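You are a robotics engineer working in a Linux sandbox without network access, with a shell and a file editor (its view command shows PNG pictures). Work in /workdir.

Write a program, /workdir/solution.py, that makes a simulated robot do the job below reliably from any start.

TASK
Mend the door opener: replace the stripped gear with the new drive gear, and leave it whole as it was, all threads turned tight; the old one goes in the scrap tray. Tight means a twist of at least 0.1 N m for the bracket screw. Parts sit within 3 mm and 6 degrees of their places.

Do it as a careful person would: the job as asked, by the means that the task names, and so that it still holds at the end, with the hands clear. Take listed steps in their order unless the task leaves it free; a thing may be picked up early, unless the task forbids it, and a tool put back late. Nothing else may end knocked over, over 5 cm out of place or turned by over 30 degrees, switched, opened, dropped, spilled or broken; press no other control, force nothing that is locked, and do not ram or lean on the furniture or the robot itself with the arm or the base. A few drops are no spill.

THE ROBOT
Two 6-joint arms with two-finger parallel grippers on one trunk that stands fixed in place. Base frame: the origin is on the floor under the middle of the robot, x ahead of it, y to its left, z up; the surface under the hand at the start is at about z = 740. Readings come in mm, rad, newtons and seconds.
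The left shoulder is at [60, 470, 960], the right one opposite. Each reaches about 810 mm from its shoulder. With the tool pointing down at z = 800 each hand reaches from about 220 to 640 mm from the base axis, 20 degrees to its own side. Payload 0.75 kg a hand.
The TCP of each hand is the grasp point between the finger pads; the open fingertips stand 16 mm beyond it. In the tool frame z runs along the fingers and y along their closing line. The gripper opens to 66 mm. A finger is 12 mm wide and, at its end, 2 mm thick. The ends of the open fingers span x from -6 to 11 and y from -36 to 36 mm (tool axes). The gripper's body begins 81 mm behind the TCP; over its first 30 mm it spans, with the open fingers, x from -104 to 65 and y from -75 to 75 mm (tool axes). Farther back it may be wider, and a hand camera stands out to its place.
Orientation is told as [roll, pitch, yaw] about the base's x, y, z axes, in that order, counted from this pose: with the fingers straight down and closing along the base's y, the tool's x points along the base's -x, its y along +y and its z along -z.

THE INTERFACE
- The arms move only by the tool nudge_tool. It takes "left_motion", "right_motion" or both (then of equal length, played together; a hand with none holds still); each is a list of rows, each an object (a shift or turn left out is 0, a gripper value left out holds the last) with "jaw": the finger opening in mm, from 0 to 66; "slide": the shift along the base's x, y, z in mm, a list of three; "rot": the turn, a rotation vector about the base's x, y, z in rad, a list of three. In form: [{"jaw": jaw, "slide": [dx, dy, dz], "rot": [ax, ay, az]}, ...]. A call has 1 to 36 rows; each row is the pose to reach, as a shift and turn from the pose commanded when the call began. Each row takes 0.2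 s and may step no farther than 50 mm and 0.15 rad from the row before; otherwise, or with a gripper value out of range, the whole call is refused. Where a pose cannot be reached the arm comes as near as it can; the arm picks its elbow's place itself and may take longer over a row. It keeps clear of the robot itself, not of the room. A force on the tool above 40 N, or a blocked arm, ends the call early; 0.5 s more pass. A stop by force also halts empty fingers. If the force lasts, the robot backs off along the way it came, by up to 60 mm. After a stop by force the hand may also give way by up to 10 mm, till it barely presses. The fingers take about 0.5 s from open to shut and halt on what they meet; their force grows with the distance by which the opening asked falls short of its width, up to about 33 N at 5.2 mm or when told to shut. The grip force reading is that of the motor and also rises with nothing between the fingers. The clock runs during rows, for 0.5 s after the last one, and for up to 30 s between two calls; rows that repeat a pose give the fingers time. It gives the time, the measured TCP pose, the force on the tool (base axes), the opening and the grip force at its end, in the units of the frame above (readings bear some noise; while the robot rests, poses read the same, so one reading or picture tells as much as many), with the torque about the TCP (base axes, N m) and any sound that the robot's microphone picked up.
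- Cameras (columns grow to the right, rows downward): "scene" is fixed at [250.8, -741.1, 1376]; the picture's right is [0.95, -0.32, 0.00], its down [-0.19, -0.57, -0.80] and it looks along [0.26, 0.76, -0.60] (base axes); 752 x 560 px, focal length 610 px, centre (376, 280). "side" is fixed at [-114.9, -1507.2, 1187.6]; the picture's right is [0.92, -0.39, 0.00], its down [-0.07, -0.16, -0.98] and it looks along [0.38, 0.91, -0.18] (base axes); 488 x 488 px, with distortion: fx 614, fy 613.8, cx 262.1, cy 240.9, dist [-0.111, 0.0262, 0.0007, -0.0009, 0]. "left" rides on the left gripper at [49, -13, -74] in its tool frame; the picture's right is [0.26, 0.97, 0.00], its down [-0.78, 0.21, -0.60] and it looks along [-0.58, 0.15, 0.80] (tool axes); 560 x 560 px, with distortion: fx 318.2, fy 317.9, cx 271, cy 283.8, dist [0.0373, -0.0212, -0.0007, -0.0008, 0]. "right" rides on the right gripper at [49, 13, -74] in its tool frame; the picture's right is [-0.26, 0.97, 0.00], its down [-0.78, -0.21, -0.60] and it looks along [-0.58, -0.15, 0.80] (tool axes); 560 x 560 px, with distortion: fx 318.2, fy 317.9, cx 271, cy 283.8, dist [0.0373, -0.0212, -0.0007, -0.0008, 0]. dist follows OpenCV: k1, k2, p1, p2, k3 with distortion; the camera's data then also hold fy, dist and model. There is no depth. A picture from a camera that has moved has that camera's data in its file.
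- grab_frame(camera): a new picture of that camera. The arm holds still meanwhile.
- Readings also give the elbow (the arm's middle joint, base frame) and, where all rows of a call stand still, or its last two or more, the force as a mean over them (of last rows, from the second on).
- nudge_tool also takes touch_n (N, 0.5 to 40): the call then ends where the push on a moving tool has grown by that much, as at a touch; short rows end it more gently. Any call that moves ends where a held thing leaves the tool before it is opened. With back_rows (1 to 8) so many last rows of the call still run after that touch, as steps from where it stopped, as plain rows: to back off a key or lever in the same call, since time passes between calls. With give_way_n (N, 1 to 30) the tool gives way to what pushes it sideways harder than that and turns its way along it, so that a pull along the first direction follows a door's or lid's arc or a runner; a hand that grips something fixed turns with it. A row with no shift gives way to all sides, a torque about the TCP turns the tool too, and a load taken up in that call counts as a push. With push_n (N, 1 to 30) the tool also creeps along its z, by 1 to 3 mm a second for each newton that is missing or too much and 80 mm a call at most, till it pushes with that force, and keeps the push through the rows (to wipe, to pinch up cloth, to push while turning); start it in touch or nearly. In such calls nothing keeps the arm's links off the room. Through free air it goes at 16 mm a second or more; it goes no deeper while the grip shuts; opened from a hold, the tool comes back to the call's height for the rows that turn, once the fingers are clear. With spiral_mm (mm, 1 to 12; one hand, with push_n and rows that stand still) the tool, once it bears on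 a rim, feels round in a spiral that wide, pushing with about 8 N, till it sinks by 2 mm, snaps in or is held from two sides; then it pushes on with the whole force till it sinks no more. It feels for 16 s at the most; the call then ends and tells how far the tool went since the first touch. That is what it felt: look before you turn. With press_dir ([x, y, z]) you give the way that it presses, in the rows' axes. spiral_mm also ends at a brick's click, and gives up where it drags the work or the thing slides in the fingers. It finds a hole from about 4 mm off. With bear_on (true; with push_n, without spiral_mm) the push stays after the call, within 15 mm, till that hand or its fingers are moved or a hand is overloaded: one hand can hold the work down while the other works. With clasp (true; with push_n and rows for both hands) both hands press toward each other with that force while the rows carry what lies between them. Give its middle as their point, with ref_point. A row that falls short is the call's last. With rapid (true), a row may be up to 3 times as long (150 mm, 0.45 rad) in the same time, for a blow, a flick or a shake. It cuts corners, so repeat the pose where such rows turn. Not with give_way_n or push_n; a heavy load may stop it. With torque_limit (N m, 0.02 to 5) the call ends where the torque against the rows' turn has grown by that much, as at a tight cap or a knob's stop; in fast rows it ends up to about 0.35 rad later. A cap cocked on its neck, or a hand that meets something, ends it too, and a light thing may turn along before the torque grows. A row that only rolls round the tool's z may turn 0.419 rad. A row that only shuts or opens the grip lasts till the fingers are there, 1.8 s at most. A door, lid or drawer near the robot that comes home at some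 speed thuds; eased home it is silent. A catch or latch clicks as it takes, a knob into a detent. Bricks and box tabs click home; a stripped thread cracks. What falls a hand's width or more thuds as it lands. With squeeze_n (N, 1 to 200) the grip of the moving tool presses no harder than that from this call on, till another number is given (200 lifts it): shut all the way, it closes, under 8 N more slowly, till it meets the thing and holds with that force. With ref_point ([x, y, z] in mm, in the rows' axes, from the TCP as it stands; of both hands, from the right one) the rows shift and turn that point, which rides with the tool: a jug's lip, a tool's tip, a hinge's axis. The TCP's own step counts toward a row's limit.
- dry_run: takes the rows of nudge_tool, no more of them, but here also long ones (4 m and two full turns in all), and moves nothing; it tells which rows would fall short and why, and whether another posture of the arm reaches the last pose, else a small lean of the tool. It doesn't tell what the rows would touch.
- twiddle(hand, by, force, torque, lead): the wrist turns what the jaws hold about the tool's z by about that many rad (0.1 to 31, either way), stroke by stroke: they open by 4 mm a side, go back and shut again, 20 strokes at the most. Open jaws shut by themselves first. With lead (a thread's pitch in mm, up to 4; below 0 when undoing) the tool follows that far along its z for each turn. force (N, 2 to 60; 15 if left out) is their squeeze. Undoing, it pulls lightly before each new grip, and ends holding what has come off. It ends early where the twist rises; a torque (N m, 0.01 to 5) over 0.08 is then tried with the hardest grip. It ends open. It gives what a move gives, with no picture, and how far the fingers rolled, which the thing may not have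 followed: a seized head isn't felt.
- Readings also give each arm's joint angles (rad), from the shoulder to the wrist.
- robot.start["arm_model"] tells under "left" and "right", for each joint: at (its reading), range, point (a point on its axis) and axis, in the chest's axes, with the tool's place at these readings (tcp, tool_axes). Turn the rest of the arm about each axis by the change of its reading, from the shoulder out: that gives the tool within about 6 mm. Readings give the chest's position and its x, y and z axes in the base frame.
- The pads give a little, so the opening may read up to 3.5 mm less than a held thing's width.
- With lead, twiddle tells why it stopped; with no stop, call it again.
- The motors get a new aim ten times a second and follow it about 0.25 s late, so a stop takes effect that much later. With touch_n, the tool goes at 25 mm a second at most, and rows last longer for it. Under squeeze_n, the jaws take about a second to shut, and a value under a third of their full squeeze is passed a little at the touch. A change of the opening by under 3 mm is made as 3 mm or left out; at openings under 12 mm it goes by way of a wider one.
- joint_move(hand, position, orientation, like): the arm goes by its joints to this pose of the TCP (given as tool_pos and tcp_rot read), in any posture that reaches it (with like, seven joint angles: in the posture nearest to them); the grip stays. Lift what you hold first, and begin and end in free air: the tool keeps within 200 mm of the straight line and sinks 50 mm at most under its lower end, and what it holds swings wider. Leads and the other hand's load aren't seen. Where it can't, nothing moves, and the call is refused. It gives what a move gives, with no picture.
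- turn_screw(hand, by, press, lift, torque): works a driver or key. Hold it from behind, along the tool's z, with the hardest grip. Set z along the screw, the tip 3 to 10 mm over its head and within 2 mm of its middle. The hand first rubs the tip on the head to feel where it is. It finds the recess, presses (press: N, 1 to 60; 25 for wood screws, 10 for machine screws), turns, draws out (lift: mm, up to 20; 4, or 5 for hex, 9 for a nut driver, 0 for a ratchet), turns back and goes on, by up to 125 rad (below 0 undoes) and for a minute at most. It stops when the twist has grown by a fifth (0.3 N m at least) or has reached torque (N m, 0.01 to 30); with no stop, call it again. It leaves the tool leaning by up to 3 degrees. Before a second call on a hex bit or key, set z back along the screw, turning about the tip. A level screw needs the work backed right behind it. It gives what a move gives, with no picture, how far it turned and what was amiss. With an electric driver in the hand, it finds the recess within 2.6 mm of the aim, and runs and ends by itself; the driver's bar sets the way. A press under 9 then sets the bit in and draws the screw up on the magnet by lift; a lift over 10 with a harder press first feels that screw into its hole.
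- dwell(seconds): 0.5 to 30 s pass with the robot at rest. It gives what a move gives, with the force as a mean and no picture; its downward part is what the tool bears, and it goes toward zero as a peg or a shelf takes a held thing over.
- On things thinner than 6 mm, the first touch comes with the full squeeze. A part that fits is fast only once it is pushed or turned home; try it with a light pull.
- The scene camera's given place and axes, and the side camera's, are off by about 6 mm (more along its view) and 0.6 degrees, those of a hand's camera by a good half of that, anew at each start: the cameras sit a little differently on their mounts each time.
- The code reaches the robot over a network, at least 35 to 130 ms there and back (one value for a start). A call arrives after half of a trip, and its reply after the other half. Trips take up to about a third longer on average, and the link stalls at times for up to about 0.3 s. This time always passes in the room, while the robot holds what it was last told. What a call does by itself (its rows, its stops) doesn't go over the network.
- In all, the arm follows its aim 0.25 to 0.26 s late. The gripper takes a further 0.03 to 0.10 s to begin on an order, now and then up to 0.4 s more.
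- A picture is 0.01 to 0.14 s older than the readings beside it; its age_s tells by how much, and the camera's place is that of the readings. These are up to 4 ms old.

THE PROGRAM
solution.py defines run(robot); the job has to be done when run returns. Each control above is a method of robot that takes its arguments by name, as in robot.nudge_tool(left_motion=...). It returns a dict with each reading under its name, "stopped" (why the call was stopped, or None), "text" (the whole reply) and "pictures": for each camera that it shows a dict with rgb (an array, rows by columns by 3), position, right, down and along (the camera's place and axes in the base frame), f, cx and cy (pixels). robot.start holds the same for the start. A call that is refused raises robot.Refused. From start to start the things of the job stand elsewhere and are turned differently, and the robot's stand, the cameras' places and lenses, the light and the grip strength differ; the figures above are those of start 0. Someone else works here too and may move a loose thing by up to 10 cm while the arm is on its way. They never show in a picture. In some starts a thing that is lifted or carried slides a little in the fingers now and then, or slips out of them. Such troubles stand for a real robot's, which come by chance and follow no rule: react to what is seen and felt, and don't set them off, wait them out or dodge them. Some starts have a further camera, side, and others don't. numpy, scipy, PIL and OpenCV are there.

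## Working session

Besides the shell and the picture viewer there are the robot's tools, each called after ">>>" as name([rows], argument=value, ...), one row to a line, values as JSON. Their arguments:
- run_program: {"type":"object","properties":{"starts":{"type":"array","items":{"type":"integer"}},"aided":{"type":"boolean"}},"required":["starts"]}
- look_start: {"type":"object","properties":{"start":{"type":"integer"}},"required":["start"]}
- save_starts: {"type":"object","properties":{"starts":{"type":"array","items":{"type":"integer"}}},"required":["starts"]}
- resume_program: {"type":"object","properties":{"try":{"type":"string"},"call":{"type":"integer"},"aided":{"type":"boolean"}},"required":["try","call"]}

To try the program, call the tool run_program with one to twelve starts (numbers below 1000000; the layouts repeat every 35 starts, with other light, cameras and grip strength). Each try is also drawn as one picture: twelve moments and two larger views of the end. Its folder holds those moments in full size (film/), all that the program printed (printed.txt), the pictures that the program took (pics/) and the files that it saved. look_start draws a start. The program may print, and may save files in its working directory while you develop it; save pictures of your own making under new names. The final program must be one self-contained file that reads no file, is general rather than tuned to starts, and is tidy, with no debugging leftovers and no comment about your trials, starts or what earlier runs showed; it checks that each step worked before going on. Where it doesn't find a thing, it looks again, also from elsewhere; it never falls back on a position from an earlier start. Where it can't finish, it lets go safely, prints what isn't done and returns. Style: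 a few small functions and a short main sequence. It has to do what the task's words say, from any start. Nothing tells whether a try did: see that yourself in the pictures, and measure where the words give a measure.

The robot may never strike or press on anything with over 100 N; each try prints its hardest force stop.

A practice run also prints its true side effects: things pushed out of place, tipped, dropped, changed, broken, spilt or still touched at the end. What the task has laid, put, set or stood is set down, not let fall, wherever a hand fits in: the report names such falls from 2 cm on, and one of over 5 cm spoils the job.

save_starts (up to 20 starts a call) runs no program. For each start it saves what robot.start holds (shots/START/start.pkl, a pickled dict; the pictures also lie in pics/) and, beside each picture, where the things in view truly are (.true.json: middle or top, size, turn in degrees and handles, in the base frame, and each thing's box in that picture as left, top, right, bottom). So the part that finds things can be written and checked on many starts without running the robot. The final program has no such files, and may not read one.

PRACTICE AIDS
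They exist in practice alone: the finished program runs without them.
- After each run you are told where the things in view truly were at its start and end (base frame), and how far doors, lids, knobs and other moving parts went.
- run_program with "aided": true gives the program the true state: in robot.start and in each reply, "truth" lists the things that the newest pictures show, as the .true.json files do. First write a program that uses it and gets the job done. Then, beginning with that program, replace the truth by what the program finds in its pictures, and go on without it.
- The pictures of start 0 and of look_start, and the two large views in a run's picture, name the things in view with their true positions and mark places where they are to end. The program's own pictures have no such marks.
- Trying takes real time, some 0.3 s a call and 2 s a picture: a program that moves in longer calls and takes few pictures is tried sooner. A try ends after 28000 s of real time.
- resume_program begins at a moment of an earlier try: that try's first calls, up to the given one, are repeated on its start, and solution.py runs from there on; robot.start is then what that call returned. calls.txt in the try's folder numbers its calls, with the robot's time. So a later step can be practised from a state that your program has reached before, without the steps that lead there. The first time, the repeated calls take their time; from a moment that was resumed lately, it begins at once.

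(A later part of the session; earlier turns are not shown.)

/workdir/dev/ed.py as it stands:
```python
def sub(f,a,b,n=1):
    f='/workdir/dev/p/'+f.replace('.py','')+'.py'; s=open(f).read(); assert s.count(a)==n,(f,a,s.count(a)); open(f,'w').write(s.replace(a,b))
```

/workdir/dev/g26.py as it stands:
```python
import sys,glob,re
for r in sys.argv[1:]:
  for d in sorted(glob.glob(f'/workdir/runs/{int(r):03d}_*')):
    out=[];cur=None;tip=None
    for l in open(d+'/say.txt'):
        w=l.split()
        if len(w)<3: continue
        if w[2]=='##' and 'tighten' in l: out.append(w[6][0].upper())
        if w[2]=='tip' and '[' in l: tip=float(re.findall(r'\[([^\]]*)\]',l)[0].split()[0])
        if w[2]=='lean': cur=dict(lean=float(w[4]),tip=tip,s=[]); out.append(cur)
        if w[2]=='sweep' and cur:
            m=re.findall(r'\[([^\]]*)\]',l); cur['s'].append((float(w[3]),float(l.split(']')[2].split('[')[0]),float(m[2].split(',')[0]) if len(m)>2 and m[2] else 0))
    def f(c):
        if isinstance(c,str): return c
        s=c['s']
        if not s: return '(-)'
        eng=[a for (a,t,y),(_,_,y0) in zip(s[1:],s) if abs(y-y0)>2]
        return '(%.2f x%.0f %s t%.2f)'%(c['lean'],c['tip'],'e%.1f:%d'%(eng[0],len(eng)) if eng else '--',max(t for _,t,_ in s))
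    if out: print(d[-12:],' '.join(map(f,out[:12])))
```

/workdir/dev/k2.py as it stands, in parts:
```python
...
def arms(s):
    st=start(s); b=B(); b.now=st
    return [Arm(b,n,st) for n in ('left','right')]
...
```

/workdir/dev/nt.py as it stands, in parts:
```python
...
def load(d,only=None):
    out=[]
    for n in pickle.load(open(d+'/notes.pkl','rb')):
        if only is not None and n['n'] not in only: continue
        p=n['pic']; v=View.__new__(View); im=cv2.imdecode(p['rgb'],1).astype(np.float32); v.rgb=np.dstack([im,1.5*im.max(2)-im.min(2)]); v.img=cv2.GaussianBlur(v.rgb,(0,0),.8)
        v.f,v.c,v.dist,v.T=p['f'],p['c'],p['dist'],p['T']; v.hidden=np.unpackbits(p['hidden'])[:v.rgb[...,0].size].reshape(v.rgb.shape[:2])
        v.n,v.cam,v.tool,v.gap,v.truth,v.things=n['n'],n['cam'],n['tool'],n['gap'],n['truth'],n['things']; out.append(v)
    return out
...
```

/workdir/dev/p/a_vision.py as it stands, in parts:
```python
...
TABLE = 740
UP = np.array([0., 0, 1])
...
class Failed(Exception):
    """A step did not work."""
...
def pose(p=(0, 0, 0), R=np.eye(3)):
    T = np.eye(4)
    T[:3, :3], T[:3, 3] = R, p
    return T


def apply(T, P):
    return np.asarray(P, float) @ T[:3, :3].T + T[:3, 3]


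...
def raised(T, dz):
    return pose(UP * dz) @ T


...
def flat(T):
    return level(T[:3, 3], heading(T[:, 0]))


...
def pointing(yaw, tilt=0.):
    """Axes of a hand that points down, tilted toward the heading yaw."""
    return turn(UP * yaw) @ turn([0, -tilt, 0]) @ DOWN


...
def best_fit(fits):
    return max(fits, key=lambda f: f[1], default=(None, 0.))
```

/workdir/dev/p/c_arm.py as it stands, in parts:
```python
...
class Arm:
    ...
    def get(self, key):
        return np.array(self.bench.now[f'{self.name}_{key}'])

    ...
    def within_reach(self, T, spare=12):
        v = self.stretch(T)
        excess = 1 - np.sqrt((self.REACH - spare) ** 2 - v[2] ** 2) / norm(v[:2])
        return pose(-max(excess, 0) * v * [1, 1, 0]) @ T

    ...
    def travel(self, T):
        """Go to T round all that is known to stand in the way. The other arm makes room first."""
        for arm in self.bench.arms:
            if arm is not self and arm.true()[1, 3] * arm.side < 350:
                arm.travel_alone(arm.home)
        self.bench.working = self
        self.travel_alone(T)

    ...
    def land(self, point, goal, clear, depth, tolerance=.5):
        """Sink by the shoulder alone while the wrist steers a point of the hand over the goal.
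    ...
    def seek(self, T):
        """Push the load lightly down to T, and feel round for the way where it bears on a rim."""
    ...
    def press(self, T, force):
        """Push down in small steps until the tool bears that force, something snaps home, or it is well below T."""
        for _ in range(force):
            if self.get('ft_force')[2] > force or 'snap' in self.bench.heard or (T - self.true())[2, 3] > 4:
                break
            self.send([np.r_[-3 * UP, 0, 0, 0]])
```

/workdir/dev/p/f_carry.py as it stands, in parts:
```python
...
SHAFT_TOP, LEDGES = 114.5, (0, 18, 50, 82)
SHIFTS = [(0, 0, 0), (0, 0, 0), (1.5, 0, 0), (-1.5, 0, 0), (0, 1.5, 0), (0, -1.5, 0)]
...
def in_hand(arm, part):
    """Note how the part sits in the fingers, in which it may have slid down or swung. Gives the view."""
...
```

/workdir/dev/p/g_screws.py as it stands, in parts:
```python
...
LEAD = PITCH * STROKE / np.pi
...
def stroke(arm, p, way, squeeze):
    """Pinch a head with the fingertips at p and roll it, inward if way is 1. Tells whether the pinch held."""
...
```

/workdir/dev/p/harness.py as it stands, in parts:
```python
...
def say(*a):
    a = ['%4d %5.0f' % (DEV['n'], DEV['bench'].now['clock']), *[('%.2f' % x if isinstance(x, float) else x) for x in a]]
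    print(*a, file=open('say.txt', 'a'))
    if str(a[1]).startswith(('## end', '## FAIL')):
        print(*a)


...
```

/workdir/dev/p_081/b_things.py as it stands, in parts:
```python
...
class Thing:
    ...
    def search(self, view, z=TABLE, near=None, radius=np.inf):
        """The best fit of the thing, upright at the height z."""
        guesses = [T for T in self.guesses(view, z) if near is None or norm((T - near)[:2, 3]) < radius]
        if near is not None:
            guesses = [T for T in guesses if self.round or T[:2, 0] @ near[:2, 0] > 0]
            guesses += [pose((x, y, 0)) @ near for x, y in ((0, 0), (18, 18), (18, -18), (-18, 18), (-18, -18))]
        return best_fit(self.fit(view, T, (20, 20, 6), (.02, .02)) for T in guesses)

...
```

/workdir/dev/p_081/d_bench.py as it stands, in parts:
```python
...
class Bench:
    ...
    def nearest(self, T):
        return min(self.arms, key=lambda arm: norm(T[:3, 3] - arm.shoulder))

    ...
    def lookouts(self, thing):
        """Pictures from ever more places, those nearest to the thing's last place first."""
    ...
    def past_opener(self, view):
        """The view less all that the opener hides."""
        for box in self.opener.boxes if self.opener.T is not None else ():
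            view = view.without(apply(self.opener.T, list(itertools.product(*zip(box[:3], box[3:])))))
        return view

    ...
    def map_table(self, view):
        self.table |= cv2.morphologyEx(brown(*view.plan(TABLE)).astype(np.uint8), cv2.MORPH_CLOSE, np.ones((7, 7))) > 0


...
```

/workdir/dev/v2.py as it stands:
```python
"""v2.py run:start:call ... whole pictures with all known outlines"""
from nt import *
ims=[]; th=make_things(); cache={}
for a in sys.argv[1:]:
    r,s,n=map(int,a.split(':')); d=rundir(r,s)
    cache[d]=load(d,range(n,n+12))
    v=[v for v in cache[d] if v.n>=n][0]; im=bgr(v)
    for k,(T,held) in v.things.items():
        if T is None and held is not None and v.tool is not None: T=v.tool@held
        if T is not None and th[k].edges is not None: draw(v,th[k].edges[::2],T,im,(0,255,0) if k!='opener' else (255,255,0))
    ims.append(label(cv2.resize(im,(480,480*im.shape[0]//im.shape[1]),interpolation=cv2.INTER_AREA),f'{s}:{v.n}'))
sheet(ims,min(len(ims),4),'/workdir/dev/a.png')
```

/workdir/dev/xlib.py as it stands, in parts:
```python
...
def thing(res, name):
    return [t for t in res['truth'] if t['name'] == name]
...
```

```bash
cd /workdir/dev; python3 - <<'E'
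from ed import sub
sub('a_vision','return (g > .76 * r) & (b < .55 * g) & (r > 80)','return (g > .76 * r) & (b < np.where(g > .9 * r, .72, .55) * g) & (r > 80)')
sub('b_things','pinch=-3, width=39.8','pinch=-1, width=39.8')
sub('c_arm','''        """Push the load lightly down to T, and feel round for the way where it bears on a rim."""
        stalls, left = 0, np.inf
        while left > 4.5 and stalls < 3:''','''        """Push the load lightly down to T, feeling round for the way where it bears on a rim. Gives the way left."""
        stalls, left = 0, np.inf
        while left > 4.5 and stalls < 3 and self.get('finger_gap') > self.load.width - 2.5:''')
sub('c_arm','''            stalls += left > was - 4
''','''            stalls += left > was - 4
        return left
''')
sub('f_carry','''    if not part.askew:
        arm.land(part.held[:3, 3], apply(bench.opener.T, UP * SHAFT_TOP) + SHIFTS[part.misses % 6], 5, 4)
        arm.seek(hand)
    if snaps:
        in_hand(arm, part)
    if part.askew:
        return False
    arm.press(hand, 25 if snaps else 7)
    return 'snap' in bench.heard or not snaps
''','''    if part.askew:
        return False
    arm.land(part.held[:3, 3], apply(bench.opener.T, UP * SHAFT_TOP) + SHIFTS[part.misses % 6], 5, 4)
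    if arm.seek(hand) > 12:
        return False
    if snaps:
        in_hand(arm, part)
    if not part.askew:
        arm.press(hand, 25 if snaps else 7)
    return 'snap' in bench.heard or not snaps
''')
sub('d_bench','''        places = [(arm, pose((330, y * arm.side, 1050), pointing(0, tilt)))
                  for y in (130, 400, 260) for arm in self.arms for tilt in (0, .45)]''','''        places = [(arm, pose((x, y * arm.side, 1050), pointing(0, tilt)))
                  for y in (260, 130, 400) for arm in self.arms[::-1] for x, tilt in ((270, 0), (350, .4))]''')
sub('d_bench','''    def find(self, thing, views=(), heights=(0,)):
        """Find a thing that stands at one of these heights over the table, in these views or else in new ones."""
        for view in itertools.chain(views, self.lookouts(thing)):
            self.map_table(view)
            tries = [(self.past_opener(view), TABLE), *((view, TABLE + z) for z in heights)]
            T, good, z = best_fit((*thing.search(seen, z), z) for seen, z in tries)
            say('find', thing.name, None if T is None else T[:3, 3], good)  #D
            if good > thing.sure:
                thing.T = raised(flat(T), z - T[2, 3])
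                return
        raise Failed(f'the {thing.name} was not found')
''','''    def search(self, thing, view, heights):
        """The best fit of a thing that stands at one of these heights over the table."""
        self.map_table(view)
        tries = [(self.past_opener(view), TABLE), *((view, TABLE + z) for z in heights)]
        T, good, z = best_fit((*thing.search(seen, z), z) for seen, z in tries)
        say('find', thing.name, None if T is None else T[:3, 3], good)  #D
        return None if T is None else raised(flat(T), z - T[2, 3]), good

    def find(self, thing, views=(), heights=(0,)):
        """Find a thing in these views or else in new ones, with a closer look at whatever is much like it."""
        for group in itertools.chain([views], zip(self.lookouts(thing))):
            T, good = best_fit(self.search(thing, view, heights) for view in group)
            if .25 < good < thing.sure:
                arm, x, y = self.nearest(T), *T[:2, 3]
                arm.travel(arm.within_reach(pose((max(x - 40, 260), y, 1030), pointing(0))))
                T, good = self.search(thing, arm.view(), heights)
            if good >= thing.sure:
                thing.T = T
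                return
        raise Failed(f'the {thing.name} was not found')
''')
E
grep -h "find " ../runs/08[12]*/say.txt | grep -v None | awk '{print $4,$5=="block"||$5=="tray"||$5=="gear"?$5:"",$NF}' | sort | awk '{a[$1]=a[$1]" "$NF} END{for(k in a) print k,a[k]}'
```

```text
scrap  0.19 0.23 0.26 0.41 0.50 0.50 0.50 0.61 0.65 0.74 0.75 0.75 0.75 0.77 0.80 0.84 0.86 0.88 0.95 0.96 0.98 1.00 1.00 1.00 1.00 1.00 1.00 1.00 1.00 1.00
new  0.07 0.17 0.17 0.19 0.21 0.22 0.24 0.24 0.26 0.27 0.27 0.30 0.30 0.32 0.32 0.37 0.48 0.48 0.65 0.69 0.69 0.71 0.72 0.74 0.74 0.76 0.76 0.76 0.77 0.78 0.78 0.79 0.81 0.82 0.83 0.85 0.88 0.89 0.92 0.92 0.97
opener  0.63 0.73 0.74 0.80 0.81 0.85 0.85 0.86 0.87 0.89 0.89 0.90 0.90 0.90 0.93 0.93 0.93 0.93 0.94 0.94 0.94 0.94 0.95 0.95
screwdriver  0.28 0.37 0.38 0.38 0.41 0.50 0.69 0.83 0.84 0.87 0.88 0.89 0.91 0.93 0.94 0.94 0.95 0.97 0.97 0.97 0.99 0.99 0.99 0.99 1.00 1.00 1.00 1.00 1.00 1.00
bracket  0.45 0.75
0  things things things things things things things things things things things things things things things things things things things things things things things things
```

```bash
cd /workdir/dev; python3 - <<'E'
from ed import sub
sub('g_screws','''        strokes, squeeze = 4 if left > 4.5 else int(left / LEAD) + 2, 9 if way > 0 else 200 if height < 2 else 14
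        held = next((k for k in range(strokes) if not stroke(arm, seated - UP, way, squeeze)), strokes)
''','''        strokes = 4 if left > 4.5 else int(left / LEAD) + 2
        squeezes = [(14 if left - k * LEAD > 1.5 else 9) if way > 0 else 14 if height > 2 else 200 for k in range(strokes)]
        held = next((k for k in range(strokes) if not stroke(arm, seated - UP, way, squeezes[k])), strokes)
''')
E
python3 mp.py; cp -r p p_083
```

```text
(no output)
```

>>> run_program(starts=[385,391,396,397,398,399,400,401,402,403,404,405], aided=true)

```text
start 385: the program ran to its end; ended at 1574 s after 911 calls; force stops 0; side effects: none; picture: runs/083_start385/film.png
truly, at the start (base frame, mm): new drive gear middle [483.0, 324.0, 755.0], turned -6.0 degrees; bearing bracket middle [450.0, -40.0, 818.0], turned -90.0 degrees; chain sprocket middle [450.0, -40.0, 833.0], turned -90.0 degrees; bracket screw middle [450.0, -98.0, 811.0], turned -90.0 degrees; shaft cap middle [450.0, -40.0, 851.0], turned -90.0 degrees; stripped gear middle [450.0, -40.0, 789.0], turned -90.0 degrees; scrap tray inside top [547.0, -323.0, 744.0], turned 4.0 degrees; cross screwdriver middle [424.0, -339.0, 848.0], turned -96.0 degrees; screw block middle [408.0, -278.0, 775.0], turned -78.0 degrees
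truly, at the end (base frame, mm): new drive gear middle [450.0, -41.0, 789.0], turned -38.0 degrees; bearing bracket middle [450.0, -41.0, 818.0], turned -91.0 degrees; chain sprocket middle [450.0, -40.0, 833.0], turned -96.0 degrees; bracket screw middle [450.0, 18.0, 811.0], turned -180.0 degrees; bracket screw middle [450.0, -98.0, 811.0], turned -90.0 degrees; shaft cap middle [450.0, -40.0, 851.0], turned -95.0 degrees; stripped gear middle [548.0, -324.0, 759.0], turned -160.0 degrees; scrap tray inside top [547.0, -323.0, 744.0], turned 4.0 degrees; cross screwdriver middle [422.0, -344.0, 848.0], turned -22.0 degrees; screw block middle [408.0, -278.0, 775.0], turned -78.0 degrees; scrap tray middle [547.0, -323.0, 754.0], turned -86.0 degrees
 911  1574 ## end 17 cpu 33.99

start 391: the program ran to its end; ended at 1517 s after 910 calls; force stops 0; side effects: none; picture: runs/083_start391/film.png
truly, at the start (base frame, mm): new drive gear middle [635.0, 357.0, 755.0], turned 88.0 degrees; bearing bracket middle [400.0, 10.0, 818.0], turned -90.0 degrees; chain sprocket middle [400.0, 10.0, 833.0], turned -90.0 degrees; bracket screw middle [400.0, 68.0, 811.0], turned -90.0 degrees; bracket screw middle [400.0, -48.0, 811.0], turned -90.0 degrees; shaft cap middle [400.0, 10.0, 851.0], turned -90.0 degrees; stripped gear middle [400.0, 10.0, 789.0], turned -90.0 degrees; scrap tray inside top [520.0, -204.0, 744.0], turned 21.0 degrees; cross screwdriver middle [294.0, -321.0, 848.0], turned -114.0 degrees; screw block middle [299.0, -258.0, 775.0], turned -96.0 degrees; scrap tray middle [520.0, -204.0, 754.0], turned -69.0 degrees; leaflet middle [719.0, -56.0, 873.0], turned -87.0 degrees
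truly, at the end (base frame, mm): new drive gear middle [400.0, 9.0, 789.0], turned 7.0 degrees; bearing bracket middle [400.0, 10.0, 818.0], turned -90.0 degrees; chain sprocket middle [400.0, 10.0, 833.0], turned -91.0 degrees; bracket screw middle [400.0, 68.0, 811.0], turned -139.0 degrees; bracket screw middle [400.0, -48.0, 811.0], turned -127.0 degrees; shaft cap middle [400.0, 10.0, 851.0], turned -112.0 degrees; stripped gear middle [516.0, -197.0, 759.0], turned -134.0 degrees; scrap tray inside top [520.0, -204.0, 744.0], turned 20.0 degrees; cross screwdriver middle [289.0, -321.0, 848.0], turned -66.0 degrees; screw block middle [298.0, -258.0, 775.0], turned -97.0 degrees; scrap tray middle [520.0, -204.0, 754.0], turned -70.0 degrees
 910  1517 ## end 17 cpu 40.44

start 396: the program ran to its end; ended at 1563 s after 929 calls; force stops 0; side effects: none; picture: runs/083_start396/film.png
truly, at the start (base frame, mm): new drive gear middle [670.0, 300.0, 755.0], turned -31.0 degrees; bearing bracket middle [450.0, -90.0, 818.0], turned -90.0 degrees; chain sprocket middle [450.0, -90.0, 833.0], turned -90.0 degrees; bracket screw middle [450.0, -32.0, 811.0], turned -90.0 degrees; bracket screw middle [450.0, -148.0, 811.0], turned -90.0 degrees; shaft cap middle [450.0, -90.0, 851.0], turned -90.0 degrees; stripped gear middle [450.0, -90.0, 789.0], turned -90.0 degrees; scrap tray inside top [519.0, -331.0, 744.0], turned -7.0 degrees; cross screwdriver middle [352.0, -446.0, 848.0], turned -130.0 degrees; screw block middle [373.0, -386.0, 775.0], turned -112.0 degrees; scrap tray middle [519.0, -331.0, 754.0], turned -97.0 degrees
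truly, at the end (base frame, mm): new drive gear middle [450.0, -90.0, 789.0], turned -71.0 degrees; bearing bracket middle [450.0, -90.0, 818.0], turned -91.0 degrees; chain sprocket middle [450.0, -90.0, 833.0], turned -99.0 degrees; bracket screw middle [450.0, -32.0, 811.0], turned -174.0 degrees; bracket screw middle [450.0, -148.0, 811.0], turned -164.0 degrees; shaft cap middle [450.0, -90.0, 851.0], turned -98.0 degrees; stripped gear middle [522.0, -327.0, 759.0], turned -157.0 degrees; scrap tray inside top [519.0, -331.0, 744.0], turned -7.0 degrees; cross screwdriver middle [350.0, -447.0, 848.0], turned -106.0 degrees; screw block middle [372.0, -388.0, 775.0], turned -112.0 degrees; scrap tray middle [519.0, -331.0, 754.0], turned -97.0 degrees
 929  1563 ## end 17 cpu 34.50

start 397: the program ran to its end; ended at 1595 s after 990 calls; force stops 1, the hardest at 40 N; side effects: none; picture: runs/083_start397/film.png
truly, at the start (base frame, mm): new drive gear middle [508.0, 221.0, 755.0], turned 101.0 degrees; bearing bracket middle [350.0, 60.0, 818.0], turned -90.0 degrees; chain sprocket middle [350.0, 60.0, 833.0], turned -90.0 degrees; bracket screw middle [350.0, 118.0, 811.0], turned -90.0 degrees; bracket screw middle [350.0, 2.0, 811.0], turned -90.0 degrees; shaft cap middle [350.0, 60.0, 851.0], turned -90.0 degrees; stripped gear middle [350.0, 60.0, 789.0], turned -90.0 degrees; scrap tray inside top [496.0, -139.0, 744.0], turned -2.0 degrees; cross screwdriver middle [341.0, -289.0, 848.0], turned -120.0 degrees; screw block middle [352.0, -227.0, 775.0], turned -102.0 degrees; scrap tray middle [496.0, -139.0, 754.0], turned -92.0 degrees; leaflet middle [714.0, 93.0, 873.0], turned -80.0 degrees
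truly, at the end (base frame, mm): new drive gear middle [350.0, 60.0, 789.0], turned 37.0 degrees; bearing bracket middle [351.0, 60.0, 818.0], turned -90.0 degrees; chain sprocket middle [350.0, 60.0, 833.0], turned -90.0 degrees; bracket screw middle [350.0, 118.0, 811.0], turned -156.0 degrees; bracket screw middle [350.0, 2.0, 811.0], turned -135.0 degrees; shaft cap middle [350.0, 60.0, 851.0], turned -91.0 degrees; stripped gear middle [503.0, -139.0, 759.0], turned -98.0 degrees; scrap tray inside top [496.0, -139.0, 744.0], turned -2.0 degrees; cross screwdriver middle [331.0, -293.0, 848.0], turned -78.0 degrees; screw block middle [341.0, -232.0, 775.0], turned -97.0 degrees
 990  1595 ## end 17 cpu 41.93

start 398: the program ran to its end; ended at 1539 s after 919 calls; force stops 1, the hardest at 40 N; side effects: none; picture: runs/083_start398/film.png
truly, at the start (base frame, mm): new drive gear middle [551.0, 277.0, 755.0], turned 89.0 degrees; bearing bracket middle [350.0, 60.0, 818.0], turned -90.0 degrees; chain sprocket middle [350.0, 60.0, 833.0], turned -90.0 degrees; bracket screw middle [350.0, 118.0, 811.0], turned -90.0 degrees; bracket screw middle [350.0, 2.0, 811.0], turned -90.0 degrees; shaft cap middle [350.0, 60.0, 851.0], turned -90.0 degrees; stripped gear middle [350.0, 60.0, 789.0], turned -90.0 degrees; scrap tray inside top [476.0, -155.0, 744.0], turned -33.0 degrees; cross screwdriver middle [334.0, -264.0, 848.0], turned -98.0 degrees; screw block middle [320.0, -202.0, 775.0], turned -80.0 degrees; scrap tray middle [476.0, -155.0, 754.0], turned -123.0 degrees
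truly, at the end (base frame, mm): new drive gear middle [350.0, 60.0, 789.0], turned 11.0 degrees; bearing bracket middle [350.0, 59.0, 818.0], turned -91.0 degrees; chain sprocket middle [350.0, 60.0, 833.0], turned -90.0 degrees; bracket screw middle [350.0, 118.0, 811.0], turned -156.0 degrees; bracket screw middle [350.0, 2.0, 811.0], turned -77.0 degrees; shaft cap middle [350.0, 60.0, 851.0], turned -69.0 degrees; stripped gear middle [485.0, -161.0, 759.0], turned -134.0 degrees; scrap tray inside top [476.0, -155.0, 744.0], turned -33.0 degrees; cross screwdriver middle [333.0, -265.0, 848.0], turned -88.0 degrees; screw block middle [319.0, -203.0, 775.0], turned -81.0 degrees; scrap tray middle [476.0, -155.0, 754.0], turned -123.0 degrees
 919  1539 ## end 17 cpu 43.01

start 399: the program ran to its end; ended at 1180 s after 691 calls; force stops 1, the hardest at 47 N; side effects: none; picture: runs/083_start399/film.png
truly, at the start (base frame, mm): new drive gear middle [644.0, 134.0, 755.0], turned 132.0 degrees; bearing bracket middle [450.0, 60.0, 818.0], turned -90.0 degrees; chain sprocket middle [450.0, 60.0, 833.0], turned -90.0 degrees; bracket screw middle [450.0, 118.0, 811.0], turned -90.0 degrees; bracket screw middle [450.0, 2.0, 811.0], turned -90.0 degrees; shaft cap middle [450.0, 60.0, 851.0], turned -90.0 degrees; stripped gear middle [450.0, 60.0, 789.0], turned -90.0 degrees; scrap tray inside top [632.0, -132.0, 744.0], turned -12.0 degrees; cross screwdriver middle [331.0, -310.0, 848.0], turned -109.0 degrees; screw block middle [329.0, -247.0, 775.0], turned -91.0 degrees; scrap tray middle [632.0, -132.0, 754.0], turned -102.0 degrees
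truly, at the end (base frame, mm): new drive gear middle [450.0, 60.0, 789.0], turned 142.0 degrees; bearing bracket middle [388.0, 27.0, 765.0], turned -70.0 degrees; chain sprocket middle [328.0, -26.0, 748.0], turned -109.0 degrees; bracket screw middle [293.0, 52.0, 744.0], turned 87.0 degrees; bracket screw middle [401.0, -26.0, 769.0], turned 87.0 degrees; shaft cap middle [335.0, 91.0, 748.0], turned -136.0 degrees; stripped gear middle [638.0, -128.0, 759.0], turned -113.0 degrees; scrap tray inside top [632.0, -132.0, 744.0], turned -12.0 degrees; cross screwdriver middle [331.0, -310.0, 848.0], turned -109.0 degrees; scrap tray middle [632.0, -132.0, 754.0], turned -102.0 degrees; screw block middle [329.0, -247.0, 775.0], turned -91.0 degrees; leaflet middle [833.0, 62.0, 873.0], turned -92.0 degrees
<run_path>.Failed: the bracket is not where it was
 691  1180 ## FAILED in 8

start 400: the program ran to its end; ended at 1428 s after 863 calls; force stops 1, the hardest at 40 N; side effects: none; picture: runs/083_start400/film.png
truly, at the start (base frame, mm): new drive gear middle [464.0, 322.0, 755.0], turned -63.0 degrees; bearing bracket middle [400.0, 60.0, 818.0], turned -90.0 degrees; chain sprocket middle [400.0, 60.0, 833.0], turned -90.0 degrees; bracket screw middle [400.0, 118.0, 811.0], turned -90.0 degrees; bracket screw middle [400.0, 2.0, 811.0], turned -90.0 degrees; shaft cap middle [400.0, 60.0, 851.0], turned -90.0 degrees; stripped gear middle [400.0, 60.0, 789.0], turned -90.0 degrees; scrap tray inside top [529.0, -180.0, 744.0], turned 1.0 degrees; cross screwdriver middle [404.0, -317.0, 848.0], turned -94.0 degrees; screw block middle [386.0, -256.0, 775.0], turned -76.0 degrees; scrap tray middle [529.0, -180.0, 754.0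], turned -89.0 degrees; leaflet middle [742.0, -42.0, 873.0], turned -87.0 degrees
truly, at the end (base frame, mm): new drive gear middle [401.0, 60.0, 789.0], turned -94.0 degrees; bearing bracket middle [400.0, 60.0, 818.0], turned -91.0 degrees; chain sprocket middle [400.0, 60.0, 833.0], turned -88.0 degrees; bracket screw middle [400.0, 118.0, 811.0], turned -160.0 degrees; shaft cap middle [400.0, 60.0, 851.0], turned -88.0 degrees; stripped gear middle [539.0, -184.0, 759.0], turned -115.0 degrees; scrap tray inside top [529.0, -180.0, 744.0], turned 1.0 degrees; cross screwdriver middle [396.0, -319.0, 848.0], turned -28.0 degrees; screw block middle [385.0, -257.0, 775.0], turned -76.0 degrees; scrap tray middle [529.0, -180.0, 754.0], turned -89.0 degrees
 863  1428 ## end 17 cpu 31.46

start 401: the program ran to its end; ended at 1500 s after 893 calls; force stops 0; side effects: none; picture: runs/083_start401/film.png
truly, at the start (base frame, mm): new drive gear middle [462.0, 263.0, 755.0], turned -57.0 degrees; bearing bracket middle [400.0, 10.0, 818.0], turned -90.0 degrees; chain sprocket middle [400.0, 10.0, 833.0], turned -90.0 degrees; bracket screw middle [400.0, 68.0, 811.0], turned -90.0 degrees; bracket screw middle [400.0, -48.0, 811.0], turned -90.0 degrees; shaft cap middle [400.0, 10.0, 851.0], turned -90.0 degrees; stripped gear middle [400.0, 10.0, 789.0], turned -90.0 degrees; scrap tray inside top [435.0, -196.0, 744.0], turned 2.0 degrees; cross screwdriver middle [327.0, -304.0, 848.0], turned -99.0 degrees; screw block middle [313.0, -242.0, 775.0], turned -81.0 degrees; scrap tray middle [435.0, -196.0, 754.0], turned -88.0 degrees
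truly, at the end (base frame, mm): new drive gear middle [400.0, 10.0, 789.0], turned -64.0 degrees; bearing bracket middle [400.0, 11.0, 818.0], turned -91.0 degrees; chain sprocket middle [400.0, 10.0, 833.0], turned -90.0 degrees; bracket screw middle [400.0, 68.0, 811.0], turned 176.0 degrees; bracket screw middle [400.0, -48.0, 811.0], turned -139.0 degrees; shaft cap middle [400.0, 10.0, 851.0], turned -89.0 degrees; stripped gear middle [442.0, -200.0, 759.0], turned -127.0 degrees; scrap tray inside top [435.0, -195.0, 744.0], turned 2.0 degrees; cross screwdriver middle [325.0, -302.0, 848.0], turned -62.0 degrees; screw block middle [315.0, -242.0, 775.0], turned -80.0 degrees; scrap tray middle [435.0, -195.0, 754.0], turned -88.0 degrees
 893  1500 ## end 17 cpu 34.72

start 402: the program ran to its end; ended at 1454 s after 876 calls; force stops 0; side effects: opn driver is still touched; picture: runs/083_start402/film.png
truly, at the start (base frame, mm): new drive gear middle [431.0, 427.0, 755.0], turned 90.0 degrees; bearing bracket middle [400.0, 60.0, 818.0], turned -90.0 degrees; chain sprocket middle [400.0, 60.0, 833.0], turned -90.0 degrees; bracket screw middle [400.0, 118.0, 811.0], turned -90.0 degrees; bracket screw middle [400.0, 2.0, 811.0], turned -90.0 degrees; shaft cap middle [400.0, 60.0, 851.0], turned -90.0 degrees; stripped gear middle [400.0, 60.0, 789.0], turned -90.0 degrees; scrap tray inside top [552.0, -148.0, 744.0], turned -28.0 degrees; cross screwdriver middle [362.0, -322.0, 848.0], turned -135.0 degrees; screw block middle [388.0, -264.0, 775.0], turned -117.0 degrees; leaflet middle [754.0, 196.0, 873.0], turned -94.0 degrees; scrap tray middle [552.0, -148.0, 754.0], turned -118.0 degrees
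truly, at the end (base frame, mm): new drive gear middle [400.0, 60.0, 789.0], turned 11.0 degrees; bearing bracket middle [400.0, 60.0, 818.0], turned -91.0 degrees; chain sprocket middle [270.0, -52.0, 748.0], turned -107.0 degrees; bracket screw middle [400.0, 118.0, 811.0], turned -125.0 degrees; bracket screw middle [400.0, 2.0, 811.0], turned -136.0 degrees; shaft cap middle [283.0, 55.0, 748.0], turned -98.0 degrees; stripped gear middle [557.0, -141.0, 759.0], turned -94.0 degrees; scrap tray inside top [552.0, -148.0, 744.0], turned -28.0 degrees; cross screwdriver middle [296.0, -367.0, 937.0], turned -113.0 degrees; screw block middle [388.0, -263.0, 775.0], turned -118.0 degrees; scrap tray middle [552.0, -148.0, 754.0], turned -118.0 degrees
<run_path>.Failed: the screwdriver block was not seen
 876  1454 ## FAILED in 13

start 403: the program ran to its end; ended at 1607 s after 907 calls; force stops 1, the hardest at 40 N; side effects: none; picture: runs/083_start403/film.png
truly, at the start (base frame, mm): new drive gear middle [447.0, 272.0, 755.0], turned 172.0 degrees; bearing bracket middle [400.0, 10.0, 818.0], turned -90.0 degrees; chain sprocket middle [400.0, 10.0, 833.0], turned -90.0 degrees; bracket screw middle [400.0, 68.0, 811.0], turned -90.0 degrees; bracket screw middle [400.0, -48.0, 811.0], turned -90.0 degrees; shaft cap middle [400.0, 10.0, 851.0], turned -90.0 degrees; stripped gear middle [400.0, 10.0, 789.0], turned -90.0 degrees; scrap tray inside top [581.0, -247.0, 744.0], turned -28.0 degrees; cross screwdriver middle [325.0, -353.0, 848.0], turned -127.0 degrees; screw block middle [343.0, -293.0, 775.0], turned -109.0 degrees; scrap tray middle [581.0, -247.0, 754.0], turned -118.0 degrees
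truly, at the end (base frame, mm): new drive gear middle [399.0, 10.0, 789.0], turned 124.0 degrees; bearing bracket middle [400.0, 11.0, 818.0], turned -91.0 degrees; chain sprocket middle [400.0, 11.0, 833.0], turned -90.0 degrees; bracket screw middle [400.0, 68.0, 811.0], turned -142.0 degrees; shaft cap middle [400.0, 10.0, 851.0], turned -90.0 degrees; stripped gear middle [584.0, -241.0, 759.0], turned -162.0 degrees; scrap tray inside top [581.0, -247.0, 744.0], turned -28.0 degrees; cross screwdriver middle [325.0, -352.0, 848.0], turned -121.0 degrees; screw block middle [344.0, -293.0, 775.0], turned -109.0 degrees
 907  1607 ## end 17 cpu 40.26

start 404: the program ran to its end; ended at 1759 s after 1039 calls; force stops 1, the hardest at 40 N; side effects: none; picture: runs/083_start404/film.png
truly, at the start (base frame, mm): new drive gear middle [603.0, 188.0, 755.0], turned 148.0 degrees; bearing bracket middle [450.0, 60.0, 818.0], turned -90.0 degrees; chain sprocket middle [450.0, 60.0, 833.0], turned -90.0 degrees; bracket screw middle [450.0, 118.0, 811.0], turned -90.0 degrees; bracket screw middle [450.0, 2.0, 811.0], turned -90.0 degrees; shaft cap middle [450.0, 60.0, 851.0], turned -90.0 degrees; stripped gear middle [450.0, 60.0, 789.0], turned -90.0 degrees; scrap tray inside top [586.0, -123.0, 744.0], turned -8.0 degrees; cross screwdriver middle [447.0, -215.0, 848.0], turned -94.0 degrees; screw block middle [428.0, -154.0, 775.0], turned -76.0 degrees; scrap tray middle [586.0, -123.0, 754.0], turned -98.0 degrees
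truly, at the end (base frame, mm): new drive gear middle [450.0, 60.0, 789.0], turned 110.0 degrees; bearing bracket middle [450.0, 61.0, 818.0], turned -91.0 degrees; chain sprocket middle [450.0, 60.0, 833.0], turned -84.0 degrees; bracket screw middle [450.0, 118.0, 811.0], turned -147.0 degrees; bracket screw middle [450.0, 2.0, 811.0], turned 123.0 degrees; shaft cap middle [450.0, 60.0, 851.0], turned -82.0 degrees; stripped gear middle [579.0, -114.0, 759.0], turned -67.0 degrees; scrap tray inside top [586.0, -123.0, 744.0], turned -8.0 degrees; cross screwdriver middle [440.0, -215.0, 848.0], turned -40.0 degrees; screw block middle [428.0, -154.0, 775.0], turned -76.0 degrees
1039  1758 ## end 17 cpu 34.87

start 405: the program ran to its end; ended at 1543 s after 911 calls; force stops 0; side effects: none; picture: runs/083_start405/film.png
truly, at the start (base frame, mm): new drive gear middle [594.0, 290.0, 755.0], turned 73.0 degrees; bearing bracket middle [450.0, -40.0, 818.0], turned -90.0 degrees; chain sprocket middle [450.0, -40.0, 833.0], turned -90.0 degrees; bracket screw middle [450.0, 18.0, 811.0], turned -90.0 degrees; bracket screw middle [450.0, -98.0, 811.0], turned -90.0 degrees; shaft cap middle [450.0, -40.0, 851.0], turned -90.0 degrees; stripped gear middle [450.0, -40.0, 789.0], turned -90.0 degrees; scrap tray inside top [498.0, -275.0, 744.0], turned -14.0 degrees; cross screwdriver middle [356.0, -325.0, 848.0], turned -99.0 degrees; screw block middle [343.0, -264.0, 775.0], turned -81.0 degrees; scrap tray middle [498.0, -275.0, 754.0], turned -104.0 degrees
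truly, at the end (base frame, mm): new drive gear middle [450.0, -40.0, 789.0], turned 40.0 degrees; bearing bracket middle [450.0, -40.0, 818.0], turned -91.0 degrees; chain sprocket middle [450.0, -40.0, 833.0], turned -99.0 degrees; bracket screw middle [450.0, 18.0, 811.0], turned -157.0 degrees; bracket screw middle [450.0, -98.0, 811.0], turned -172.0 degrees; shaft cap middle [450.0, -40.0, 851.0], turned -95.0 degrees; stripped gear middle [500.0, -278.0, 759.0], turned -155.0 degrees; scrap tray inside top [498.0, -275.0, 744.0], turned -14.0 degrees; cross screwdriver middle [351.0, -328.0, 848.0], turned -32.0 degrees; screw block middle [344.0, -264.0, 775.0], turned -81.0 degrees; scrap tray middle [498.0, -275.0, 754.0], turned -104.0 degrees
 911  1543 ## end 17 cpu 35.47
```

```bash
cd /workdir/dev; python3 sm.py 83; sed -n '/## 13/,$p' ../runs/083_start402/say.txt | grep -E " block|MISS| tip|collar" | cut -c1-140 | head -14; grep -E "pinched \[| driver " ../runs/083_start402/say.txt | cut -c1-120; python3 v2.py 83:402:818 83:402:824 83:402:833 83:402:870
```

```text
083_start385 ## end 17 rocks 8:2 sweeps 2
083_start391 ## end 17 rocks  sweeps 2
083_start396 ## end 17 rocks 7:2 sweeps 2
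083_start397 ## end 17 rocks 13:6 sweeps 3
    [11] 742 FORCE; [13] 855 the screwdriver block was not seen; [13] 881 the screwdriver does not go into its block
083_start398 ## end 17 rocks 5:1 sweeps 2
    [10] 712 FORCE; [11] 726 the screwdriver was not seen standing in its block
083_start399 ## FAILED in rocks 6:2 7:1 sweeps 0
    [4] 287 SLIP x2; [4] 374 FORCE; [8] 569 SLIP; [8] 570 the left arm was stopped on its way; [8] 593 the bracket was not gripped well; [8] 600 the bracket has moved; [8] 670 the bracket is not where it was x4; [8]  Failed: the bracket is not where it was
083_start400 ## end 17 rocks  sweeps 2
    [10] 666 FORCE
083_start401 ## end 17 rocks  sweeps 2
083_start402 ## FAILED in rocks 6:2 sweeps 2
    [7] 391 the new gear is not where it was; [8] 444 SLIP; [8] 445 the bracket is not in the hand; [13] 825 the screwdriver block was not seen x7; [13]  Failed: the screwdriver block was not seen
083_start403 ## end 17 rocks  sweeps 2
    [7] 398 the new gear is not where it was; [10] 723 FORCE
083_start404 ## end 17 rocks  sweeps 5
    [4] 236 SLIP; [11] 773 FORCE
083_start405 ## end 17 rocks 5:1 8:3 sweeps 2
    [6] 362 the scrap tray has moved
 825  1378 collar 0.17 [ 54.15  -0.03 122.1 ]
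 825  1378 tip [ 53.76   0.35 122.28] [ 328.73 -333.73  838.25]
 825  1378 block [ 5.03 -0.22  1.09] 0.45
 825  1378 MISSED the screwdriver block was not seen
 831  1383 collar 0.17 [ 54.02   0.35 122.16]
 831  1383 tip [ 53.78   0.22 122.27] [ 324.6  -338.6   836.02]
 831  1383 block [ 5.4  -0.44  1.44] 0.41
 831  1383 MISSED the screwdriver block was not seen
 842  1403 collar 0.17 [ 53.78   0.22 122.27]
 842  1403 tip [ 53.95   0.27 122.19] [ 319.39 -341.38  837.16]
 842  1403 block [6.74 1.29 2.6 ] 0.39
 842  1403 MISSED the screwdriver block was not seen
 848  1408 collar 0.17 [ 53.63   0.27 122.34]
 848  1408 tip [ 54.15   0.61 122.09] [ 314.3  -346.19  837.07]
 747  1260 driver [  4.82  -1.3  195.  ]
 753  1272 pinched [ 1.11 -0.5   0.65] 25.4 [-0.2 -0.2  0.3]
```

View /workdir/dev/a.png

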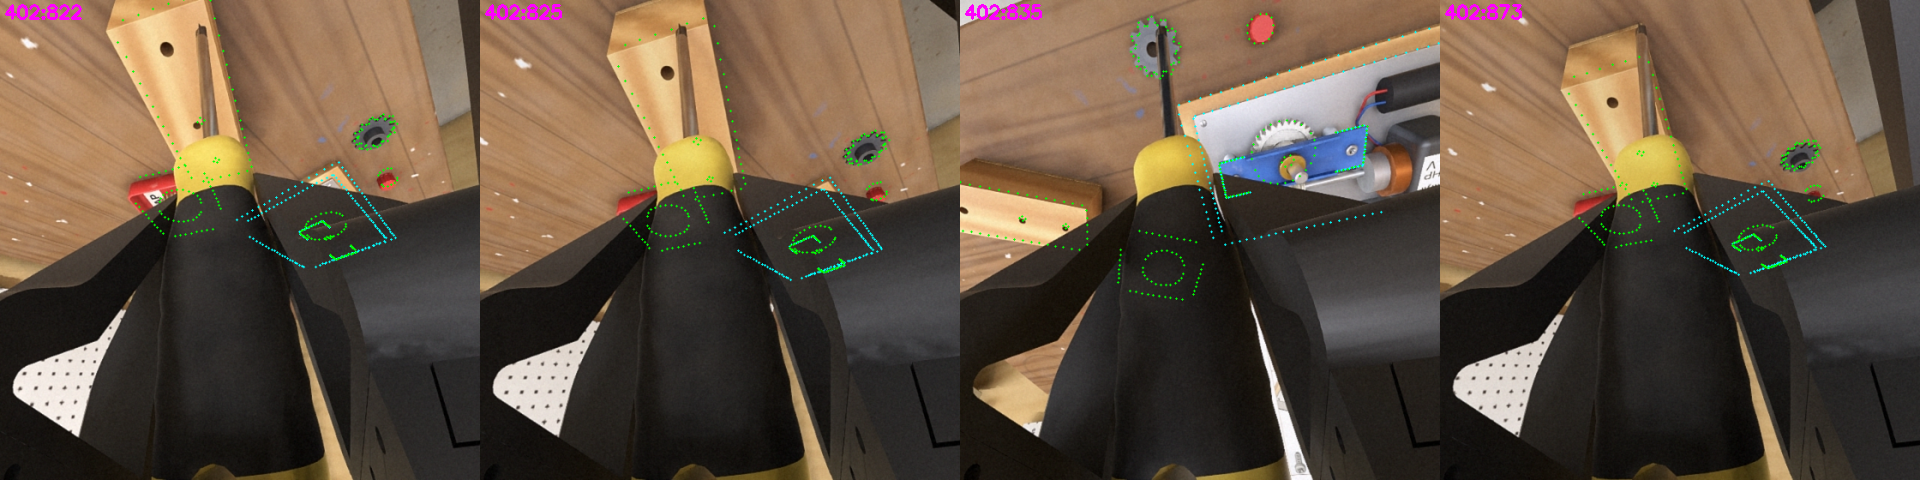

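```bash
cd /workdir/dev; for s in 402 403; do grep -E "find new|spot new|\* new" ../runs/083_start$s/say.txt | head -8 | cut -c1-130; done; grep -E " block| driver " ../runs/083_start398/say.txt | head -8| cut -c1-130;  sed -n '/## 13/,/## 14/p' ../runs/083_start397/say.txt | grep -vE "route|land \[|collar|dark|rock" | cut -c1-150 | head -40
```

```text
  22    45 find new gear [755.9   48.23 739.89] 0.42
  22    45 find new gear [429.06 428.15 742.69] 0.89
  22    45 find new gear [428.39 418.87 739.45] 0.73
  22    45 find new gear [427.33 418.56 740.29] 0.93
 389   656 spot new gear [-23.37  17.64  -0.5 ] [ 0.01  0.01 -0.  ] 0.12
 391   658 find new gear [354.19 415.91 740.35] 0.99
 398   672 spot new gear [-0.41  9.99  2.02] [-0.01 -0.   -0.  ] 0.97
  55    90 find new gear None 0.00
  55    90 find new gear [451.92 258.07 740.07] 0.82
  55    90 find new gear [456.18 268.1  740.75] 0.66
  55    90 find new gear [456.15 268.2  740.86] 0.64
 393   700 spot new gear [14.8  -3.67 -0.41] [ 0.02  0.   -0.  ] 0.30
 395   702 find new gear [517.63 278.06 740.56] 0.53
 398   707 find new gear [513.58 265.04 739.62] 0.98
 407   722 spot new gear [ 4.79 -2.84  1.9 ] [-0.21 -0.13  0.  ] 0.87
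  19    36 find screwdriver block None 0.00
  19    36 find screwdriver block None 0.00
  19    36 find screwdriver block [ 328.36 -208.36  746.41] 0.95
  19    36 find screwdriver block [ 328.12 -207.99  745.56] 0.91
 726  1237 block [ 4.42 -1.5  -1.56] 0.90
 726  1237    * screw block [320.0, -202.0, 775.0] -80.00 0
 726  1237 driver [99 99 99]
 726  1237 MISSED the screwdriver was not seen standing in its block
 846  1356 ## 13 put the screwdriver back
 852  1368   locate right [-0.67  7.   10.63] [ 2.09 -0.12  0.04] 0.68 [2.52 2.23 3.43]
 855  1372   locate right [0. 0. 0.] [-0. -0.  0.] 0.00 [2.6  2.23 3.44]
 855  1372 block [ 3.37 25.92 18.38] 0.29
 855  1372 MISSED the screwdriver block was not seen
 858  1374   locate right [-0.89 -0.04  0.45] [-0.09 -0.05  0.22] 0.61 [2.46 2.13 3.04]
 861  1377   locate right [0. 0. 0.] [-0. -0. -0.] 0.00 [2.54 2.16 3.06]
 861  1377 block [ 2.91 20.64 19.31] 0.47
 861  1377 pinpoint [0. 0. 0.] 0.00
 867  1386     landed [-1.09 -0.29 -4.99] [-4.1 -3.   2.9] 4
 868  1387    ease [ 2.8   1.48 60.21] [ 0.4 -1.5 12.2]
 870  1393    ease [ 4.06  3.95 60.  ] [-5.6 -3.  20.5]
 872  1399    ease [ 4.58  5.54 59.32] [-1.7  0.7 17.2]
 874  1405    ease [ 5.4   4.83 58.65] [-2.   0.7 21.6]
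 876  1411    ease [ 5.65  5.46 58.15] [-1.2  0.8 20.8]
 878  1417    ease [ 4.99  4.65 57.38] [-3.  -1.3 21.1]
 880  1423    ease [ 5.46  4.27 56.94] [-3.4 -2.8 22.2]
 880  1423 stood [ 5.46  4.27 56.94] [-3.4 -2.8 22.2]
 881  1425 MISSED the screwdriver does not go into its block
 885  1433   locate right [  9.29  -1.51 -10.75] [-1.25 -1.13 -0.54] 0.88 [1.44 1.28 0.92]
 889  1441   locate right [-1.13 -1.41 -3.18] [-0.29  0.31 -0.18] 0.98 [2.71 2.46 3.04]
 892  1443   locate right [-0.45  0.13 -0.37] [-0.02 -0.03 -0.03] 0.98 [2.44 2.38 2.74]
 892  1443 block [ -6.98 -28.79 -14.84] 0.52
 892  1443 pinpoint [0. 0. 0.] 0.00
 899  1453     landed [-1.39  0.83 -4.74] [-1.3 -1.6  3.6] 5
 900  1455    ease [ 2.62  0.98 48.17] [ 0.8 -0.8  2.5]
 901  1457    ease [ 2.93  1.61 37.  ] [1.7 1.6 2.6]
 902  1459    ease [ 2.93  1.93 25.01] [1.3 1.2 2.5]
 903  1461    ease [ 4.29  4.22 18.78] [-0.2  0.9 14.4]
 904  1463    ease [ 2.81  4.89 10.78] [3.4 3.8 5.4]
 905  1465    ease [2.55 3.85 1.27] [-0.3  3.2  6.4]
 905  1465 stood [2.55 3.85 1.27] [-0.3  3.2  6.4]
 910  1475   locate right [0. 0. 0.] [-0. -0.  0.] 0.00 [3.12 3.81 4.09]
 910  1475 block [-7.11  0.53 -5.86] 0.87
 910  1475    * cross screwdriver [331.0, -293.0, 848.0] -78.00 86
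 910  1475    * screw block [341.0, -232.0, 775.0] -97.00 0
 910  1475 driver [ -5.25   5.32 195.  ]
```

```bash
cd /workdir/dev; python3 g26.py 83; for s in 397 404; do sed -n '/## 11/,/## 12/p' ../runs/083_start$s/say.txt | grep -B7 -A4 "STOPPED" | cut -c1-150; done
```

```text
083_start385 R (0.00 x54 e-0.6:5 t0.52) L (0.00 x54 e0.8:5 t0.35)
083_start391 R (0.00 x43 e0.1:5 t0.41) L (0.00 x52 e-0.2:5 t0.40)
083_start396 R (0.00 x58 e-0.3:5 t0.29) L (0.00 x55 e-0.8:4 t0.40)
083_start397 R (0.00 x57 -- t0.17) (0.00 x57 e-0.1:4 t0.39) L (0.00 x57 e-0.4:5 t0.51)
083_start398 R (0.00 x57 e0.7:3 t0.34) L (0.03 x57 e-0.5:5 t0.42)
083_start400 R (0.00 x58 e-0.5:4 t0.37) L (0.09 x56 e-0.5:5 t0.33)
083_start401 R (0.00 x55 e-0.1:5 t0.44) L (0.01 x53 e0.5:4 t0.43)
083_start402 R (0.00 x53 e-0.1:4 t0.35) L (0.12 x53 e0.0:4 t0.40)
083_start403 R (0.00 x53 e0.5:5 t0.41) L (0.00 x51 e-0.2:5 t0.40)
083_start404 R (0.00 x56 e0.1:11 t0.09) (0.00 x59 e0.6:9 t0.35) L (0.15 x60 e-0.3:1 t0.13) (0.14 x62 -- t0.16) (0.20 x52 e-0.2:4 t0.35)
083_start405 R (0.00 x53 e-0.5:5 t0.43) L (0.00 x54 e-0.4:5 t0.44)
 735  1205     land [0.02 0.3  9.04]
 736  1206     land [0.04 0.23 9.04]
 737  1208     land [-0.    1.17  8.72]
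 738  1209     land [-0.09  1.02  8.73]
 739  1210     land [0.1  0.91 8.84]
 740  1211     land [-0.35  0.74  8.74]
 741  1212     land [-0.85  0.99  8.42]
 742  1213 STOPPED stopped in row 3 (right hand): the force on the tool passed its limit at 40 N (the readings are from after the stop); the commanded
 743  1214     land [-0.14  9.89  8.84]
 744  1215     land [-1.65  4.08  8.89]
 745  1216     land [-1.76  2.25  8.89]
 746  1218     landed [-2.61  5.43  8.72] [-5.4 -6.3 12.8] 20
 766  1321     land [-0.9   0.68 11.29]
 767  1322     land [-0.71  1.35 11.19]
 768  1323     land [-1.02  2.32 11.  ]
 769  1325     land [-1.43  1.75 10.98]
 770  1326     land [-1.19  1.89 10.68]
 771  1327     land [-1.    1.25 10.49]
 772  1328     land [-2.49  1.46  7.59]
 773  1330 STOPPED stopped in row 2 (right hand): the force on the tool passed its limit at 40 N (the readings are from after the stop); the commanded
 774  1330     land [-4.6  11.53  5.48]
 775  1332     land [-2.79  4.46  4.49]
 776  1334     landed [-2.4   6.48  4.37] [-4.6 -2.8  1.7] 20
 777  1335   sweep 0.90 [-3.91  7.77  3.29] [  9.25 -12.1    6.3 ] 0.04 [-125.0]
```

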